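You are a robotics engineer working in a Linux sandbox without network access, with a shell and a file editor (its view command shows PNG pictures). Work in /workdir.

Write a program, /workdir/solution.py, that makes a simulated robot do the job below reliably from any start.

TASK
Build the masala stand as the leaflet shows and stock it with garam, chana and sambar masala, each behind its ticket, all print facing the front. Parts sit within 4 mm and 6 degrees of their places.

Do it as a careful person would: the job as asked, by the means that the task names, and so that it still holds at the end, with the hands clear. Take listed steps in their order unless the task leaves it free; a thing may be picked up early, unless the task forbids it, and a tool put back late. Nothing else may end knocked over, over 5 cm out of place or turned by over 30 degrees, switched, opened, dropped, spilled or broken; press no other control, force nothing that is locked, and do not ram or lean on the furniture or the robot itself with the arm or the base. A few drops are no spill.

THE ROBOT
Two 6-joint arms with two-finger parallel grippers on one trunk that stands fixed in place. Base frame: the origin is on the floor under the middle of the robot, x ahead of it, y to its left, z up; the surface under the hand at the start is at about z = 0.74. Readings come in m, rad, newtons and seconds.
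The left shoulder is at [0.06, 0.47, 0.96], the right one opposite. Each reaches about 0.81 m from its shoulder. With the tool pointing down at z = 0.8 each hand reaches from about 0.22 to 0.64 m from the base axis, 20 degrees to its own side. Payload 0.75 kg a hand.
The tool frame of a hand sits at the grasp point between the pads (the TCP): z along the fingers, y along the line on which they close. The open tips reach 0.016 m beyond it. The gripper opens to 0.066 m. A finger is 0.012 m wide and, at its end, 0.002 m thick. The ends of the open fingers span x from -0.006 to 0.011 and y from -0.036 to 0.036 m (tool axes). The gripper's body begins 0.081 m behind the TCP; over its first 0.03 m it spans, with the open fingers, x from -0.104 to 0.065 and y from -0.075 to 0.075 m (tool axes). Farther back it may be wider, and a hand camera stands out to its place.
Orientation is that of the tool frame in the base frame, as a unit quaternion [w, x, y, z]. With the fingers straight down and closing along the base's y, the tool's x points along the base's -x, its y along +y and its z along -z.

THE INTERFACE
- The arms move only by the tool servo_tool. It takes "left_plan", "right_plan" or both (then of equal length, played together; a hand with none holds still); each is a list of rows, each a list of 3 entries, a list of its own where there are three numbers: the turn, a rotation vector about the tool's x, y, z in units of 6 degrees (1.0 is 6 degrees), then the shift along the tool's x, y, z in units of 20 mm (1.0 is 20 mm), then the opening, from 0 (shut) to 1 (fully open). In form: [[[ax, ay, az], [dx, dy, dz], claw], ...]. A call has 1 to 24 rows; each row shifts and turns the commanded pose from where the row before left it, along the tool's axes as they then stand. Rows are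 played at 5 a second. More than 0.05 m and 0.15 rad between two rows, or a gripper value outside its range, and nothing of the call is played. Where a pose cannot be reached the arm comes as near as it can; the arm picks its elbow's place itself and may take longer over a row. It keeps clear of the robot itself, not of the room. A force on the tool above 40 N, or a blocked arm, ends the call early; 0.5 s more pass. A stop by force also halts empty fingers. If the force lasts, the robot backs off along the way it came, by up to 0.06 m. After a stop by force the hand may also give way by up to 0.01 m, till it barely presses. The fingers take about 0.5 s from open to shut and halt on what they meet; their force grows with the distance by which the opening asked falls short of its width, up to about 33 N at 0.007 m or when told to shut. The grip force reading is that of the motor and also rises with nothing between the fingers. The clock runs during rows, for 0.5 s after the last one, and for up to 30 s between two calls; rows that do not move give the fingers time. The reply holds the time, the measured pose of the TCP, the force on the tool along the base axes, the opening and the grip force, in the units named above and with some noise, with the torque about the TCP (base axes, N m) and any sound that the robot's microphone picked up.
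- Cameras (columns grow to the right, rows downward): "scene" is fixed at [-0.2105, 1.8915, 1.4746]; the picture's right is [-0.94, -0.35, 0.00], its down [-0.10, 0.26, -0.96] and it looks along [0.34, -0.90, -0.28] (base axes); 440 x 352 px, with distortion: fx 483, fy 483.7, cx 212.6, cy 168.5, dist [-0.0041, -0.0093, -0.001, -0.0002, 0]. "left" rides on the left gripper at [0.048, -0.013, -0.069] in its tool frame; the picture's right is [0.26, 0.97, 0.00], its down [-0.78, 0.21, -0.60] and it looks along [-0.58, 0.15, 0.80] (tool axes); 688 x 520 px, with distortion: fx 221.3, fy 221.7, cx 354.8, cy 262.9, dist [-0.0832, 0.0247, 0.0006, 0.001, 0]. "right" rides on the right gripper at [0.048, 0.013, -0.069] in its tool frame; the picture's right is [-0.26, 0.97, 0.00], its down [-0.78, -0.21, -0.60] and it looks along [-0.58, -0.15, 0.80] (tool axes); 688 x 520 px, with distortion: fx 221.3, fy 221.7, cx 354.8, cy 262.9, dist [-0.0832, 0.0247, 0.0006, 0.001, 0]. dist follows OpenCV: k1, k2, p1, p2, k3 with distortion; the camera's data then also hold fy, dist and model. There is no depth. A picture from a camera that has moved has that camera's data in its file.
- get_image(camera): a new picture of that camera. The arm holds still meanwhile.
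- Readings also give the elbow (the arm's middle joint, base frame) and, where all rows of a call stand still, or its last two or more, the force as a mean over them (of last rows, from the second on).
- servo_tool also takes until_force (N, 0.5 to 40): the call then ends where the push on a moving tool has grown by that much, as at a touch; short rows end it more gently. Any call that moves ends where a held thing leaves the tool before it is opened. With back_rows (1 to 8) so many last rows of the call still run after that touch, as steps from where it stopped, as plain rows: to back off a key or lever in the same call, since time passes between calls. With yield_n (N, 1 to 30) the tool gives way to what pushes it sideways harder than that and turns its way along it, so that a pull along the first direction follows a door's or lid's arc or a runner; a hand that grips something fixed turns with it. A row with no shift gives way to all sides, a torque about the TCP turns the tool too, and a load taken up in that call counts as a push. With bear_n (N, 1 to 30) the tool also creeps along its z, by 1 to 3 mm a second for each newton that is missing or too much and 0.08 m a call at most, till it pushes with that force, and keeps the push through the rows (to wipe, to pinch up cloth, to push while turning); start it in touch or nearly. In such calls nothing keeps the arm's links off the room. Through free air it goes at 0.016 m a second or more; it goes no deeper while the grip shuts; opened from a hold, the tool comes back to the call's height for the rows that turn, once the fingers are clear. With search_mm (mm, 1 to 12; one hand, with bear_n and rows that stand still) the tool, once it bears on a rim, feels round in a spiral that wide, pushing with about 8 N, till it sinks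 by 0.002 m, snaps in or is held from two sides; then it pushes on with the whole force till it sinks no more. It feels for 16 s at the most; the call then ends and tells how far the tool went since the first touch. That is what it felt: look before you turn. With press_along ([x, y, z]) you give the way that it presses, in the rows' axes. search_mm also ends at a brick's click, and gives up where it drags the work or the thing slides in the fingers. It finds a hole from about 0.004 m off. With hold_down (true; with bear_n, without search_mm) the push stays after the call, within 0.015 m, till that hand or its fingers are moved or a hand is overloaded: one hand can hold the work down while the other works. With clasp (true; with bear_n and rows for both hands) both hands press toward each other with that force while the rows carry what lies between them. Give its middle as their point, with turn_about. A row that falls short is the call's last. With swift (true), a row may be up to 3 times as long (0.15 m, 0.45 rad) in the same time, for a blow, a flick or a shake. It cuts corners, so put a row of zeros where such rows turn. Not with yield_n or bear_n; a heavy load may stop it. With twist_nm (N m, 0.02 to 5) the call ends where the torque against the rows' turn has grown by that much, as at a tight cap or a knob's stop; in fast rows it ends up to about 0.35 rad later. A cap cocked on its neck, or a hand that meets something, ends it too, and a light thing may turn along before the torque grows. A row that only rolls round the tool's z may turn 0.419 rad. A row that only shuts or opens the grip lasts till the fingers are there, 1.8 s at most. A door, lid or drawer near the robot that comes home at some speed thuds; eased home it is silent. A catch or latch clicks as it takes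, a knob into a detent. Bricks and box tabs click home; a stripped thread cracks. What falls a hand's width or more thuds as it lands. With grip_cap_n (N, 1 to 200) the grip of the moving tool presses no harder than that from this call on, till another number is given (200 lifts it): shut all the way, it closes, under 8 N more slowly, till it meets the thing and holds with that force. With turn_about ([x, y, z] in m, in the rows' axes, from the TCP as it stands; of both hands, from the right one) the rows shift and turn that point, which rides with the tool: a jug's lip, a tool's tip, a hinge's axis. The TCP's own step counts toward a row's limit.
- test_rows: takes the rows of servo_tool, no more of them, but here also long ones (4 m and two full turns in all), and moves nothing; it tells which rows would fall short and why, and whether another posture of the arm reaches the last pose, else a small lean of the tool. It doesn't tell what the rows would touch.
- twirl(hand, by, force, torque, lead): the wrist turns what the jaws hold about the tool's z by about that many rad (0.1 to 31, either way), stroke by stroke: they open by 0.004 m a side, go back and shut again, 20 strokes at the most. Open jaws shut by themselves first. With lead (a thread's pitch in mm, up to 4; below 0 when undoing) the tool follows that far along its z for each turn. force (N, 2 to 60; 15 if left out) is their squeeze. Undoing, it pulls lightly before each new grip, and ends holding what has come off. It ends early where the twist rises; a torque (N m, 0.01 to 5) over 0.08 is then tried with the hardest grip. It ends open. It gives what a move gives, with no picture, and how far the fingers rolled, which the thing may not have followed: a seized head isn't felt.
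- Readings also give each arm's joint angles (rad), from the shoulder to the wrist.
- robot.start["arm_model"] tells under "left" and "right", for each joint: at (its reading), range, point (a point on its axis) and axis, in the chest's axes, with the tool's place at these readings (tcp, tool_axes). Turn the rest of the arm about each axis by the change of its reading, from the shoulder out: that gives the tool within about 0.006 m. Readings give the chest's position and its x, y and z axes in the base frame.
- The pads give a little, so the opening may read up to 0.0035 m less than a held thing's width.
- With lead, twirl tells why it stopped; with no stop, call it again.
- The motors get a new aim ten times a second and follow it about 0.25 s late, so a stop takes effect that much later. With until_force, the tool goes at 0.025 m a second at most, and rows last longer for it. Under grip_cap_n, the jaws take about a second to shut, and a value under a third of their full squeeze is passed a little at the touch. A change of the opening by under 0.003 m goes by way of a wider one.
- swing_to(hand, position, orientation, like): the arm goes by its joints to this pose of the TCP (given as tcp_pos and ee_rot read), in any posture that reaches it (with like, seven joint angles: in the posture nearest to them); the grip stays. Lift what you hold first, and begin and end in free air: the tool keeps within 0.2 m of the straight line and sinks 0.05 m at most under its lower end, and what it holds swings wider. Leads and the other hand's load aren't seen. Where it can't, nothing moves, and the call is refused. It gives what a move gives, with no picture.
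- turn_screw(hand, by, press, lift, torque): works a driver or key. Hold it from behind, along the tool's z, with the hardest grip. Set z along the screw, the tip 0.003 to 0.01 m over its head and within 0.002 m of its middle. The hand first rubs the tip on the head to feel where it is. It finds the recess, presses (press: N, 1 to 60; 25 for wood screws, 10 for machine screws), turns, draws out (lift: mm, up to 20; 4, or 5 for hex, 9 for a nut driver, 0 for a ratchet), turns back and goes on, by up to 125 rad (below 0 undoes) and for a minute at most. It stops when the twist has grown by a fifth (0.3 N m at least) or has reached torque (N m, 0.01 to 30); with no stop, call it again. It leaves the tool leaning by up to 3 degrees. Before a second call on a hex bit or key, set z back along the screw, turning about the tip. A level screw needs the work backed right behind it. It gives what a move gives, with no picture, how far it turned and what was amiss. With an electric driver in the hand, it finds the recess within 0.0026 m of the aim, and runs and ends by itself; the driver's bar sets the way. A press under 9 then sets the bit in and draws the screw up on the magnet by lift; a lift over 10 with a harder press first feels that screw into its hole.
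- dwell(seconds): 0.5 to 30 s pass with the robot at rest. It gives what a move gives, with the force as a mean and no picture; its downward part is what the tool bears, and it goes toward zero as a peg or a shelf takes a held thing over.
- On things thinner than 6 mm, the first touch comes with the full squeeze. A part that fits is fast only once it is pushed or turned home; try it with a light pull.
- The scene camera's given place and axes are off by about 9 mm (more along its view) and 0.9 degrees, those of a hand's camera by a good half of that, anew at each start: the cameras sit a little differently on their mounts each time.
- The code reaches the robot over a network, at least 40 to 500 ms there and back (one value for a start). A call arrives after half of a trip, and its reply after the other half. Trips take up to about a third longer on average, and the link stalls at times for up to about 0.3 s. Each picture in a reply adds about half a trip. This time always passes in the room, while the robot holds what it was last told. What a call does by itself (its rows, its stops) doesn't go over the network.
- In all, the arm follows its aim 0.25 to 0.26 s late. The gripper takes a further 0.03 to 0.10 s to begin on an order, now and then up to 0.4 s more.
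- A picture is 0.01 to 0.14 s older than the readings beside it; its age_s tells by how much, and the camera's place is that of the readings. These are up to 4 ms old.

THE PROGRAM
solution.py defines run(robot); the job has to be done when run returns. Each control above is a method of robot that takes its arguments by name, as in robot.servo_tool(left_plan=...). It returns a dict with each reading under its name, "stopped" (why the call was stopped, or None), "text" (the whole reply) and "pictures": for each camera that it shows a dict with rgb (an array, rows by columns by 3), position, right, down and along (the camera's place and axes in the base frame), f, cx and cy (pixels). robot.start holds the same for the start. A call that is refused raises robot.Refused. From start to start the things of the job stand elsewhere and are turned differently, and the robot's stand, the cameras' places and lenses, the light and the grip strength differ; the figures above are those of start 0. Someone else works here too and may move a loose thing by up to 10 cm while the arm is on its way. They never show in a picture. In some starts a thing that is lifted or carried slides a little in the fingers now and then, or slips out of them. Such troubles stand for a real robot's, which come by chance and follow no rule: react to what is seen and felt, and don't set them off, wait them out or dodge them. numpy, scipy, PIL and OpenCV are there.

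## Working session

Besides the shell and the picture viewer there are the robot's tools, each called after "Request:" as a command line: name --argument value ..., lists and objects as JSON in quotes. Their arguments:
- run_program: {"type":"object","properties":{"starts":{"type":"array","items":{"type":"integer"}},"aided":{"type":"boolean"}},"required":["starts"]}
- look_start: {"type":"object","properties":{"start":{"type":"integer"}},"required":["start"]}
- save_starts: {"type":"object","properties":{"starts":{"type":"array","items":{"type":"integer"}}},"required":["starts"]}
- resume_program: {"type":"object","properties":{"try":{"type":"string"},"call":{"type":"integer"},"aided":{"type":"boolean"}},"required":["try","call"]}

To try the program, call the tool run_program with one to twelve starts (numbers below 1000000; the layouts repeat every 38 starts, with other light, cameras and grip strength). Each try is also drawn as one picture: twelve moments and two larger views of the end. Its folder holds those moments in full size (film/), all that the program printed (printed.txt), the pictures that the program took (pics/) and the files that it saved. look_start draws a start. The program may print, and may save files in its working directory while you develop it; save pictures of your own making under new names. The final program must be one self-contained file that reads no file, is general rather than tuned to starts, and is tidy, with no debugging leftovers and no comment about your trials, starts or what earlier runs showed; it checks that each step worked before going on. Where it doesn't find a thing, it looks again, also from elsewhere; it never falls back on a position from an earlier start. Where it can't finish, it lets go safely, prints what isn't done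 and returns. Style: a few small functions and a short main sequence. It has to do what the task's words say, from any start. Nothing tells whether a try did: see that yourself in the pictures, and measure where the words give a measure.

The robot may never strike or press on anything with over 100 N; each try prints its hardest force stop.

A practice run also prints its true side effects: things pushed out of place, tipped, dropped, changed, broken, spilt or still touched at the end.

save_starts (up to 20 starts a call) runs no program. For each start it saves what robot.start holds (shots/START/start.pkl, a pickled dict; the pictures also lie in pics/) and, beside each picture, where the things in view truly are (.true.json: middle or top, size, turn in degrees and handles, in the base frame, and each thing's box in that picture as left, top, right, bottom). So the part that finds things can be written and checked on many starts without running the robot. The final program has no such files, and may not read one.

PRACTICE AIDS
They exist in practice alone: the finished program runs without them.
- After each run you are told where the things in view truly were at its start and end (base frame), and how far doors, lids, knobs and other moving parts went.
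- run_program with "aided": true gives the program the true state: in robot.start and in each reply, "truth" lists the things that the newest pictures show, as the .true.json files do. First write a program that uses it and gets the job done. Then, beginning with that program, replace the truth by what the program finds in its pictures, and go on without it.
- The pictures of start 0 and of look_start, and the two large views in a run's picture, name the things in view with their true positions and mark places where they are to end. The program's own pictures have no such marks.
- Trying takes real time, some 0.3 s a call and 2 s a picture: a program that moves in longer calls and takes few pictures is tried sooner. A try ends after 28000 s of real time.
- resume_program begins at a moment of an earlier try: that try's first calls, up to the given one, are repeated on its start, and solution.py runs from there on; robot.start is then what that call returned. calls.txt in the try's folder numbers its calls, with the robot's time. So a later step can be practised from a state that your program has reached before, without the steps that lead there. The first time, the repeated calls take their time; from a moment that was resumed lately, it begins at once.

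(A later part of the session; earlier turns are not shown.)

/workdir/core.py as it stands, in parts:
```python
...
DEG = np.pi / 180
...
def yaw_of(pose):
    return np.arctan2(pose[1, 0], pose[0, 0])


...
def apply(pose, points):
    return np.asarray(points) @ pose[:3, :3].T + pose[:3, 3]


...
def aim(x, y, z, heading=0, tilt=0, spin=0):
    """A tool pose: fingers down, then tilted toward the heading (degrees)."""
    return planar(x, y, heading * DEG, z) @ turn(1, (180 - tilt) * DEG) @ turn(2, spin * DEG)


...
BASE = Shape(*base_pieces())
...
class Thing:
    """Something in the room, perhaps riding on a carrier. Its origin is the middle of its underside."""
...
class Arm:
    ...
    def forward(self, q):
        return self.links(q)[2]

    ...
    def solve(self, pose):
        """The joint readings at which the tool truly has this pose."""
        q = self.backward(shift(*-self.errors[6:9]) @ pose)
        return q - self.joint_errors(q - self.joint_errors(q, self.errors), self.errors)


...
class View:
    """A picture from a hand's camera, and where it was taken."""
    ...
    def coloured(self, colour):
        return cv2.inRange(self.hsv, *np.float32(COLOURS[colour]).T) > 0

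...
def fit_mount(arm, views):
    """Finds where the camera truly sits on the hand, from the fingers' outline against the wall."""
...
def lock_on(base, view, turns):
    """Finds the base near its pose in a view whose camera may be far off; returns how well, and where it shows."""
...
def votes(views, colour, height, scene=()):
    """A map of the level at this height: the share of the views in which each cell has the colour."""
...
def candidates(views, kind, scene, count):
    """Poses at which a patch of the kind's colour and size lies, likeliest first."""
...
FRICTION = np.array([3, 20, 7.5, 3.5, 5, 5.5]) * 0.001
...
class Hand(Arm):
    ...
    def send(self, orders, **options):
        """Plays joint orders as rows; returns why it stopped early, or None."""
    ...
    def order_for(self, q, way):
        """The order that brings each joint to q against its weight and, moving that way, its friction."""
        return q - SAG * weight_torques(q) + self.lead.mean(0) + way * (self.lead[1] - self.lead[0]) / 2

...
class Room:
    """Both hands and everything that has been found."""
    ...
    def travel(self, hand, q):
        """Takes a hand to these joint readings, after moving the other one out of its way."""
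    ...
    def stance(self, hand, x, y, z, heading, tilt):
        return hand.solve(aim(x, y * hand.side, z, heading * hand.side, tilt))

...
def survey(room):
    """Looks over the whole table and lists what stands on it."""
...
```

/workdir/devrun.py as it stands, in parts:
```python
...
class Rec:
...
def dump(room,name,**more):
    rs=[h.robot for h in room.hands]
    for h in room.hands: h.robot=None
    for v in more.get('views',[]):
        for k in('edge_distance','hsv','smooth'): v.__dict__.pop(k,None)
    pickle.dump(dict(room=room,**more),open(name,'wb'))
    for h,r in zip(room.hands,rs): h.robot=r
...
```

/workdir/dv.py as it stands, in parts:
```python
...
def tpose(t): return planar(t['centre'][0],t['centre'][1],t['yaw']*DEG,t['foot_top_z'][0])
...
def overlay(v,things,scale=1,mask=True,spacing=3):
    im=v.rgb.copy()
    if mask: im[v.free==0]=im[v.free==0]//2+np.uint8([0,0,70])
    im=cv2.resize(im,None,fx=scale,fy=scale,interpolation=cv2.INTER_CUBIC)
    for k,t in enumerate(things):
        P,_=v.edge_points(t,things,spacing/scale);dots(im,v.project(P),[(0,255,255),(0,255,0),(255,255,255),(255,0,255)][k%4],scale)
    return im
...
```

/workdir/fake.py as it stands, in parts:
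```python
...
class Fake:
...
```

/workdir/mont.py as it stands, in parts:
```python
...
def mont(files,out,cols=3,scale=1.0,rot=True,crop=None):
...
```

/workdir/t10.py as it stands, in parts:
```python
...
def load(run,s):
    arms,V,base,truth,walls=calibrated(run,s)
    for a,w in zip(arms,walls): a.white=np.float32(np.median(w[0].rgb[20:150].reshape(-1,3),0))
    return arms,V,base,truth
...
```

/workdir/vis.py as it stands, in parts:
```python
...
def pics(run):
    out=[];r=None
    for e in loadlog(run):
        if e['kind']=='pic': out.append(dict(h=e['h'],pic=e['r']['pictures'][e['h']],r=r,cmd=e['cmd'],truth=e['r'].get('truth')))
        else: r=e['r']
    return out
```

```bash
cd /workdir && sh build.sh && cat build.sh tab.py dv.py mont.py && python3 tab.py | head -60
```

```text
cat /workdir/src/[a-y]_*.py > /workdir/core.py
import json,sys,glob
for s in range(38):
    seen={}
    for c in ['scene','right','left']:
        for t in json.load(open(f'shots/{s}/pics/000_{c}.true.json'))['things']:
            seen[(t['name'],tuple(t['centre']))]=t
    out={}
    for (n,c),t in sorted(seen.items()):
        out.setdefault(n,[]).append((c[0],c[1],t['yaw']))
    def f(n):
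        v=out.get(n)
        if not v: return '-'
        return "(%.2f,%5.2f,%4.0f)"%(sum(a[0] for a in v)/len(v),sum(a[1] for a in v)/len(v),v[0][2])
    z=[t['foot_top_z'][0] for (m,c),t in seen.items() if m=='stepped stand base']
    print("%2d"%s,len(seen),z,'B',f('stepped stand base'),'D',f('lane divider'),'P',f('header post'),'S',f('header sign'),'R',f('ticket rail'),'T',f('price ticket'))
from core import *
import pickle,glob,time,re
from mont import mont
np.set_printoptions(precision=1,suppress=True,linewidth=200)
def shots(run,s):
    L=pickle.load(open(f'/workdir/runs/{run:03d}_start{s}/log.pkl','rb'));out=[];truth={}
    for e in L:
        for t in (e['r'].get('truth') or []): truth.setdefault((t['name'],tuple(np.round(t['centre'],2))),t)
        if e['kind']=='pic': out.append((e['h'],e['r']['pictures'][e['h']],r[e['h']+'_grip_width']))
        else: r=e['r']
    return out,list(truth.values())
def tpose(t): return planar(t['centre'][0],t['centre'][1],t['yaw']*DEG,t['foot_top_z'][0])
def dots(im,uv,c,scale=1,r=12):
    for u in uv: cv2.circle(im,tuple(np.round(((u+.5)*scale-.5)*16).clip(-1e5,1e5).astype(int)),r,c,-1,cv2.LINE_AA,4)
def overlay(v,things,scale=1,mask=True,spacing=3):
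    im=v.rgb.copy()
    if mask: im[v.free==0]=im[v.free==0]//2+np.uint8([0,0,70])
    im=cv2.resize(im,None,fx=scale,fy=scale,interpolation=cv2.INTER_CUBIC)
    for k,t in enumerate(things):
        P,_=v.edge_points(t,things,spacing/scale);dots(im,v.project(P),[(0,255,255),(0,255,0),(255,255,255),(255,0,255)][k%4],scale)
    return im
def calibrated(run,s,verbose=False):
  S,truth=shots(run,s)
  base=Thing('base',BASE,tpose([t for t in truth if 'base' in t['name']][0]));T0=base.pose.copy();arms=[];good=[];allv=[];walls=[]
  for h,side in (('left',1),('right',-1)):
    a=Arm(h,side);arms.append(a);W=[View(a,p,w) for hh,p,w in [x for x in S if x[0]==h][:2]];a.mount,g=fit_mount(a,W);walls.append(W)
    V=[View(a,p,w) for hh,p,w in S if hh==h][2:];allv+=V
    for v in V:
        sh,P=lock_on(base,v,[d*DEG for d in (-8,-4,0,4,8)])
        if sh>.75:
            v.slack=to_vector(inv(v.camera)@base.pose@inv(P)@v.camera);v.place();good.append(v)
  r=adjust(good,{base:np.array([1e-4,1e-4,1e-7,1e-7,1e-7,.005])},arms=arms,radii=(3,3,2,2,1.5,1.5))
  for v in allv: v.place();v.__dict__.pop('edge_distance',None)
  return arms,allv,base,truth,walls
import sys,glob
from PIL import Image,ImageDraw
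def mont(files,out,cols=3,scale=1.0,rot=True,crop=None):
    ims=[]
    for f in files:
        im=Image.open(f).convert('RGB') if isinstance(f,str) else Image.fromarray(f)
        if rot: im=im.rotate(180)
        if crop: im=im.crop(crop)
        im=im.resize((int(im.width*scale),int(im.height*scale)),Image.LANCZOS)
        if isinstance(f,str): ImageDraw.Draw(im).text((3,3),f.split('/')[-1],fill=(0,255,255))
        ims.append(im)
    w,h=max(i.width for i in ims),max(i.height for i in ims);W=Image.new('RGB',(w*min(cols,len(ims)),h*((len(ims)+cols-1)//cols)))
    for i,im in enumerate(ims): W.paste(im,(i%cols*w,i//cols*h))
    W.save(out)
if __name__=='__main__':
    mont(sys.argv[3:],'v/a.png',int(sys.argv[1]),float(sys.argv[2]))
 0 16 [0.74] B (0.58,-0.07, -92) D (0.57,-0.33, -91) P (0.46,-0.46, -72) S (0.36,-0.06,-101) R (0.29,-0.05, -90) T (0.34,-0.28, -86)
 1 16 [0.74] B (0.58, 0.06, -88) D (0.67,-0.21,-101) P (0.51,-0.38,-102) S (0.41, 0.00, -93) R (0.32, 0.09, -90) T (0.39,-0.26, -76)
 2 16 [0.74] B (0.56, 0.14, -91) D (0.63,-0.12, -90) P (0.59,-0.27, -98) S (0.40, 0.13, -87) R (0.33, 0.10, -87) T (0.44,-0.10, -85)
 3 16 [0.74] B (0.59,-0.08, 167) D (0.57,-0.34, -89) P (0.50,-0.48,-101) S (0.34,-0.03, -88) R (0.27,-0.09, -90) T (0.34,-0.38, -58)
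 4 16 [0.74] B (0.54, 0.04, -89) D (0.58,-0.24, -97) P (0.42,-0.39, -73) S (0.37, 0.02, -86) R (0.29, 0.03,  94) T (0.38,-0.21, -80)
 5 16 [0.74] B (0.59, 0.08, -96) D (0.56,-0.19, -88) P (0.64,-0.35, -85) S (0.41, 0.08, -87) R (0.34, 0.07,  93) T (0.39,-0.17, -91)
 6 16 [0.74] B (0.56,-0.06, -94) D (0.56,-0.34, -94) P (0.51,-0.47, -97) S (0.35,-0.08, -95) R (0.27,-0.04, -88) T (0.34,-0.31, -63)
 7 16 [0.74] B (0.57, 0.02,  13) D (0.52,-0.23, -90) P (0.61,-0.40, -90) S (0.34, 0.03, -81) R (0.27, 0.02, -91) T (0.33,-0.26, -88)
 8 16 [0.74] B (0.61, 0.02, -12) D (0.56,-0.24, -86) P (0.59,-0.39,-112) S (0.36, 0.04,-100) R (0.28, 0.06, -92) T (0.37,-0.26,-104)
 9 16 [0.74] B (0.64,-0.08, 176) D (0.58,-0.33, -91) P (0.52,-0.46, -93) S (0.34,-0.01, -90) R (0.29,-0.11, -89) T (0.39,-0.35, -60)
10 16 [0.74] B (0.55, 0.01, -80) D (0.53,-0.28, -83) P (0.63,-0.45, -62) S (0.37, 0.03, -91) R (0.30, 0.01, -84) T (0.33,-0.24, -77)
11 16 [0.74] B (0.56,-0.01,  85) D (0.57,-0.27, -91) P (0.54,-0.44, -93) S (0.39,-0.05, -92) R (0.33,-0.02, -90) T (0.38,-0.28, -82)
12 16 [0.74] B (0.55, 0.15, -98) D (0.53,-0.13, -87) P (0.62,-0.30,-103) S (0.34, 0.15, -88) R (0.29, 0.14, -87) T (0.34,-0.13, -74)
13 16 [0.74] B (0.51, 0.02, -88) D (0.52,-0.23, -91) P (0.63,-0.37, -87) S (0.35, 0.05, -90) R (0.29, 0.02, -89) T (0.34,-0.24, -88)
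14 16 [0.74] B (0.63, 0.08,  -3) D (0.62,-0.14, -91) P (0.55,-0.34, -71) S (0.42, 0.05, -93) R (0.34, 0.06, -84) T (0.37,-0.17, -97)
15 16 [0.74] B (0.50,-0.01, -90) D (0.55,-0.29, -91) P (0.44,-0.44,-107) S (0.35, 0.00, -90) R (0.28,-0.00, -85) T (0.34,-0.29, -83)
16 16 [0.74] B (0.57,-0.06, -93) D (0.54,-0.32, -92) P (0.63,-0.47,-110) S (0.37,-0.08, -83) R (0.29,-0.02, -89) T (0.34,-0.29, -86)
17 16 [0.74] B (0.62,-0.04, 178) D (0.66,-0.27, -93) P (0.48,-0.37, -99) S (0.41, 0.01, -91) R (0.35,-0.02, -89) T (0.43,-0.26, -86)
18 16 [0.74] B (0.58,-0.08,-176) D (0.51,-0.31, -90) P (0.51,-0.48,-106) S (0.34,-0.08, -89) R (0.30,-0.08, -90) T (0.32,-0.31, -80)
19 16 [0.74] B (0.52, 0.10, -91) D (0.60,-0.18, -97) P (0.54,-0.31, -90) S (0.35, 0.10, -93) R (0.29, 0.08, -90) T (0.37,-0.21, -69)
20 16 [0.74] B (0.72,-0.24,-179) D (0.57,-0.48, -88) P (0.53,-0.62, -51) S (0.42,-0.17,  65) R (0.30,-0.17,  92) T (0.38,-0.41, -68)
21 16 [0.74] B (0.52,-0.01, -90) D (0.54,-0.28, -89) P (0.45,-0.43,-101) S (0.35, 0.01, -90) R (0.29, 0.04, -83) T (0.35,-0.30, -99)
22 16 [0.74] B (0.54, 0.08, -90) D (0.56,-0.18, -83) P (0.50,-0.33, -61) S (0.35, 0.08, -92) R (0.29, 0.15, -93) T (0.36,-0.17, -90)
23 16 [0.74] B (0.58, 0.15, -87) D (0.57,-0.12, -85) P (0.68,-0.25, -88) S (0.40, 0.18,  90) R (0.35, 0.20, -88) T (0.38,-0.10, -78)
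24 16 [0.74] B (0.55,-0.06, -95) D (0.59,-0.33, -88) P (0.65,-0.47,-105) S (0.35,-0.03, -84) R (0.28,-0.04, -89) T (0.34,-0.36,-118)
25 16 [0.74] B (0.63,-0.11,-180) D (0.66,-0.34, -86) P (0.48,-0.47,-116) S (0.41,-0.05,-101) R (0.32,-0.03,  85) T (0.43,-0.34, -98)
26 16 [0.74] B (0.63, 0.12,   2) D (0.58,-0.12, -82) P (0.60,-0.28,-111) S (0.37, 0.14, -84) R (0.28, 0.16, -92) T (0.37,-0.13,-108)
27 16 [0.74] B (0.56, 0.04, 180) D (0.55,-0.18, -86) P (0.62,-0.34, -74) S (0.35, 0.14, -93) R (0.27, 0.08, -88) T (0.35,-0.23, -90)
28 16 [0.74] B (0.59,-0.06,-177) D (0.58,-0.29, -96) P (0.50,-0.45, -66) S (0.40,-0.05, -91) R (0.34,-0.01, -85) T (0.40,-0.33, -90)
29 16 [0.74] B (0.57, 0.07, -89) D (0.60,-0.23, -90) P (0.52,-0.36,-115) S (0.35, 0.01, -90) R (0.39, 0.06, -91) T (0.33,-0.21, -87)
30 16 [0.74] B (0.54,-0.05, -90) D (0.55,-0.33, -99) P (0.56,-0.51, -62) S (0.38,-0.04, -88) R (0.27,-0.03, -88) T (0.32,-0.27, -82)
31 16 [0.74] B (0.65,-0.07, 178) D (0.63,-0.30, -87) P (0.66,-0.49,-113) S (0.39,-0.06, -86) R (0.32,-0.04, -86) T (0.37,-0.28,-100)
32 16 [0.74] B (0.53, 0.02, -89) D (0.52,-0.24, -91) P (0.63,-0.40, -84) S (0.36, 0.09, -92) R (0.28, 0.07, -89) T (0.34,-0.22, -95)
33 16 [0.74] B (0.54,-0.01, -92) D (0.52,-0.28, -90) P (0.55,-0.42,-115) S (0.37,-0.04, -88) R (0.32,-0.00, -90) T (0.31,-0.25, -89)
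34 16 [0.74] B (0.56, 0.04, 178) D (0.58,-0.21, -90) P (0.53,-0.34, -99) S (0.36, 0.09, -92) R (0.30, 0.08, -87) T (0.40,-0.16,-107)
35 16 [0.74] B (0.57, 0.15, -86) D (0.53,-0.13, -99) P (0.64,-0.29, -64) S (0.37, 0.13, -96) R (0.29, 0.13, -90) T (0.32,-0.14, -84)
36 16 [0.74] B (0.56,-0.10, -89) D (0.61,-0.37, -88) P (0.70,-0.55, -91) S (0.40,-0.15, -91) R (0.34,-0.13, -93) T (0.41,-0.41, -61)
37 16 [0.74] B (0.53, 0.05, -85) D (0.55,-0.22, -93) P (0.67,-0.35, -99) S (0.35, 0.04, -89) R (0.29, 0.07, -91) T (0.33,-0.20,-122)
```

Request:
run_program --starts '[0,2,11,20]' --aided true

```text
start 0: the program ran to its end; ended at 129 s after 59 calls; force stops 0; side effects: none; picture: runs/010_start0/film.png
truly, at the start (base frame, m): stepped stand base middle [0.579, -0.065, 0.78], turned -92.0 degrees; lane divider middle [0.576, -0.271, 0.802], turned -91.0 degrees; lane divider middle [0.575, -0.307, 0.802], turned -91.0 degrees; lane divider middle [0.575, -0.343, 0.802], turned -91.0 degrees; lane divider middle [0.574, -0.379, 0.802], turned -91.0 degrees; header post middle [0.434, -0.471, 0.838], turned -72.0 degrees; header post middle [0.482, -0.455, 0.838], turned -72.0 degrees; header sign middle [0.362, -0.059, 0.775], turned -101.0 degrees; ticket rail middle [0.292, -0.05, 0.75], turned -90.0 degrees; price ticket middle [0.34, -0.275, 0.767], turned -86.0 degrees; price ticket middle [0.379, -0.273, 0.767], turned -86.0 degrees; price ticket middle [0.3, -0.278, 0.767], turned -86.0 degrees; organic chana masala box middle [0.296, 0.165, 0.795], turned -133.0 degrees; organic garam masala box middle [0.299, 0.272, 0.795], turned -89.0 degrees; organic sambar masala box middle [0.33, 0.381, 0.795], turned -88.0 degrees; organic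 garam masala box middle [0.439, 0.216, 0.795], turned -88.0 degrees
truly, at the end (base frame, m): stepped stand base middle [0.579, -0.065, 0.78], turned -92.0 degrees; lane divider middle [0.576, -0.271, 0.802], turned -91.0 degrees; lane divider middle [0.575, -0.307, 0.802], turned -91.0 degrees; lane divider middle [0.575, -0.343, 0.802], turned -91.0 degrees; lane divider middle [0.574, -0.379, 0.802], turned -91.0 degrees; header post middle [0.434, -0.471, 0.838], turned -72.0 degrees; header post middle [0.482, -0.455, 0.838], turned -72.0 degrees; header sign middle [0.362, -0.059, 0.775], turned -101.0 degrees; ticket rail middle [0.292, -0.05, 0.75], turned -90.0 degrees; organic chana masala box middle [0.296, 0.165, 0.795], turned -133.0 degrees; organic garam masala box middle [0.299, 0.272, 0.795], turned -89.0 degrees; organic sambar masala box middle [0.33, 0.381, 0.795], turned -88.0 degrees; organic garam masala box middle [0.439, 0.216, 0.795], turned -88.0 degrees; organic chana masala box middle [0.605, 0.289, 0.795], turned -85.0 degrees; organic sambar masala box middle [0.527, 0.192, 0.795], turned 109.0 degrees; organic chana masala box middle [0.435, 0.347, 0.795], turned -58.0 degrees
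Traceback (most recent call last):
  File "solution.py", line 7, in run
    views=survey(room);dump(room,'survey.pkl',views=views)
  File "/workdir/core.py", line 873, in survey
    views += calibrate_arms(room, views)
             ~~~~~~~~~~~~~~^^^^^^^^^^^^^
  File "/workdir/core.py", line 845, in calibrate_arms
    close = [view for hand in room.hands for view in base_views(room, hand, pose[:3, 3] + (0, 0, 0.04))]
                                                     ~~~~~~~~~~^^^^^^^^^^^^^^^^^^^^^^^^^^^^^^^^^^^^^^^^
  File "/workdir/core.py", line 833, in base_views
    room.travel(hand, q)
    ~~~~~~~~~~~^^^^^^^^^
  File "/workdir/core.py", line 788, in travel
    return hand.follow(hand.route(q, self.obstacles(hand)))
                       ~~~~~~~~~~^^^^^^^^^^^^^^^^^^^^^^^^^
  File "/workdir/core.py", line 750, in route
    raise Trouble(f"the {self.name} hand finds no clear way")
core.Trouble: the right hand finds no clear way

start 2: the program ran to its end; ended at 145 s after 68 calls; force stops 0; side effects: none; picture: runs/010_start2/film.png
truly, at the start (base frame, m): stepped stand base middle [0.561, 0.142, 0.78], turned -91.0 degrees; lane divider middle [0.627, -0.068, 0.802], turned -90.0 degrees; lane divider middle [0.627, -0.104, 0.802], turned -90.0 degrees; lane divider middle [0.627, -0.14, 0.802], turned -90.0 degrees; lane divider middle [0.626, -0.176, 0.802], turned -90.0 degrees; header post middle [0.567, -0.262, 0.838], turned -98.0 degrees; header post middle [0.617, -0.269, 0.838], turned -98.0 degrees; header sign middle [0.401, 0.133, 0.775], turned -87.0 degrees; ticket rail middle [0.329, 0.102, 0.75], turned -87.0 degrees; price ticket middle [0.442, -0.104, 0.767], turned -85.0 degrees; price ticket middle [0.482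, -0.1, 0.767], turned -85.0 degrees; price ticket middle [0.402, -0.107, 0.767], turned -85.0 degrees; organic chana masala box middle [0.359, 0.356, 0.795], turned -84.0 degrees; organic garam masala box middle [0.343, 0.443, 0.795], turned 169.0 degrees; organic sambar masala box middle [0.402, 0.53, 0.795], turned -80.0 degrees; organic garam masala box middle [0.48, 0.621, 0.795], turned 161.0 degrees
truly, at the end (base frame, m): stepped stand base middle [0.561, 0.142, 0.78], turned -91.0 degrees; lane divider middle [0.627, -0.068, 0.802], turned -90.0 degrees; lane divider middle [0.627, -0.104, 0.802], turned -90.0 degrees; lane divider middle [0.627, -0.14, 0.802], turned -90.0 degrees; lane divider middle [0.626, -0.176, 0.802], turned -90.0 degrees; header post middle [0.567, -0.262, 0.838], turned -98.0 degrees; header post middle [0.617, -0.269, 0.838], turned -98.0 degrees; header sign middle [0.401, 0.133, 0.775], turned -87.0 degrees; ticket rail middle [0.329, 0.102, 0.75], turned -87.0 degrees; price ticket middle [0.442, -0.104, 0.767], turned -85.0 degrees; price ticket middle [0.482, -0.1, 0.767], turned -85.0 degrees; price ticket middle [0.402, -0.107, 0.767], turned -85.0 degrees; organic chana masala box middle [0.359, 0.356, 0.795], turned -84.0 degrees; organic garam masala box middle [0.343, 0.443, 0.795], turned 169.0 degrees; organic sambar masala box middle [0.402, 0.53, 0.795], turned -80.0 degrees; organic garam masala box middle [0.48, 0.621, 0.795], turned 161.0 degrees
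Traceback (most recent call last):
  File "solution.py", line 7, in run
    views=survey(room);dump(room,'survey.pkl',views=views)
  File "/workdir/core.py", line 873, in survey
    views += calibrate_arms(room, views)
             ~~~~~~~~~~~~~~^^^^^^^^^^^^^
  File "/workdir/core.py", line 857, in calibrate_arms
    raise Trouble("the base could not be measured")
core.Trouble: the base could not be measured

start 11: the program ran to its end; ended at 158 s after 67 calls; force stops 0; side effects: none; picture: runs/010_start11/film.png
truly, at the start (base frame, m): stepped stand base middle [0.565, -0.009, 0.78], turned 85.0 degrees; lane divider middle [0.571, -0.215, 0.802], turned -91.0 degrees; lane divider middle [0.57, -0.251, 0.802], turned -91.0 degrees; lane divider middle [0.57, -0.287, 0.802], turned -91.0 degrees; lane divider middle [0.569, -0.323, 0.802], turned -91.0 degrees; header post middle [0.516, -0.442, 0.838], turned -93.0 degrees; header post middle [0.566, -0.445, 0.838], turned -93.0 degrees; header sign middle [0.394, -0.052, 0.775], turned -92.0 degrees; ticket rail middle [0.326, -0.016, 0.75], turned -90.0 degrees; price ticket middle [0.383, -0.284, 0.767], turned -82.0 degrees; price ticket middle [0.423, -0.279, 0.767], turned -82.0 degrees; price ticket middle [0.343, -0.29, 0.767], turned -82.0 degrees; organic chana masala box middle [0.341, 0.215, 0.795], turned -32.0 degrees; organic garam masala box middle [0.322, 0.382, 0.795], turned 102.0 degrees; organic sambar masala box middle [0.602, 0.485, 0.795], turned 177.0 degrees; organic garam masala box middle [0.483, 0.255, 0.795], turned -89.0 degrees
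truly, at the end (base frame, m): stepped stand base middle [0.565, -0.009, 0.78], turned 85.0 degrees; lane divider middle [0.571, -0.215, 0.802], turned -91.0 degrees; lane divider middle [0.57, -0.251, 0.802], turned -91.0 degrees; lane divider middle [0.57, -0.287, 0.802], turned -91.0 degrees; lane divider middle [0.569, -0.323, 0.802], turned -91.0 degrees; header post middle [0.516, -0.442, 0.838], turned -93.0 degrees; header post middle [0.566, -0.445, 0.838], turned -93.0 degrees; header sign middle [0.394, -0.052, 0.775], turned -92.0 degrees; ticket rail middle [0.326, -0.016, 0.75], turned -90.0 degrees; price ticket middle [0.383, -0.284, 0.767], turned -82.0 degrees; price ticket middle [0.423, -0.279, 0.767], turned -82.0 degrees; price ticket middle [0.343, -0.29, 0.767], turned -82.0 degrees; organic chana masala box middle [0.341, 0.215, 0.795], turned -32.0 degrees; organic garam masala box middle [0.322, 0.382, 0.795], turned 102.0 degrees; organic sambar masala box middle [0.602, 0.485, 0.795], turned 177.0 degrees; organic garam masala box middle [0.483, 0.255, 0.795], turned -89.0 degrees
24 26 gauge [0.5 0.9] 5.7 mrad, worst 0.7 mm 191

start 20: the program ran to its end; ended at 165 s after 69 calls; force stops 0; side effects: none; picture: runs/010_start20/film.png
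truly, at the start (base frame, m): stepped stand base middle [0.722, -0.238, 0.78], turned -179.0 degrees; lane divider middle [0.572, -0.428, 0.802], turned -88.0 degrees; lane divider middle [0.573, -0.464, 0.802], turned -88.0 degrees; lane divider middle [0.574, -0.5, 0.802], turned -88.0 degrees; lane divider middle [0.575, -0.536, 0.802], turned -88.0 degrees; header post middle [0.508, -0.639, 0.838], turned -51.0 degrees; header post middle [0.547, -0.607, 0.838], turned -51.0 degrees; header sign middle [0.416, -0.165, 0.775], turned 65.0 degrees; ticket rail middle [0.305, -0.169, 0.75], turned 92.0 degrees; price ticket middle [0.377, -0.408, 0.767], turned -68.0 degrees; price ticket middle [0.414, -0.393, 0.767], turned -68.0 degrees; price ticket middle [0.34, -0.423, 0.767], turned -68.0 degrees; organic chana masala box middle [0.348, 0.096, 0.795], turned 50.0 degrees; organic garam masala box middle [0.358, 0.242, 0.795], turned -112.0 degrees; organic sambar masala box middle [0.507, 0.072, 0.795], turned 166.0 degrees; organic garam masala box middle [0.467, 0.165, 0.795], turned -169.0 degrees
truly, at the end (base frame, m): stepped stand base middle [0.722, -0.238, 0.78], turned -179.0 degrees; lane divider middle [0.572, -0.428, 0.802], turned -88.0 degrees; lane divider middle [0.573, -0.464, 0.802], turned -88.0 degrees; lane divider middle [0.574, -0.5, 0.802], turned -88.0 degrees; lane divider middle [0.575, -0.536, 0.802], turned -88.0 degrees; header post middle [0.508, -0.639, 0.838], turned -51.0 degrees; header post middle [0.547, -0.607, 0.838], turned -51.0 degrees; header sign middle [0.416, -0.165, 0.775], turned 65.0 degrees; ticket rail middle [0.305, -0.169, 0.75], turned 92.0 degrees; price ticket middle [0.377, -0.408, 0.767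], turned -68.0 degrees; price ticket middle [0.414, -0.393, 0.767], turned -68.0 degrees; price ticket middle [0.34, -0.423, 0.767], turned -68.0 degrees; organic chana masala box middle [0.348, 0.096, 0.795], turned 50.0 degrees; organic garam masala box middle [0.358, 0.242, 0.795], turned -112.0 degrees; organic sambar masala box middle [0.507, 0.072, 0.795], turned 166.0 degrees; organic garam masala box middle [0.467, 0.165, 0.795], turned -169.0 degrees
24 26 gauge [0.2 1.1] 3.9 mrad, worst 0.6 mm 194
```

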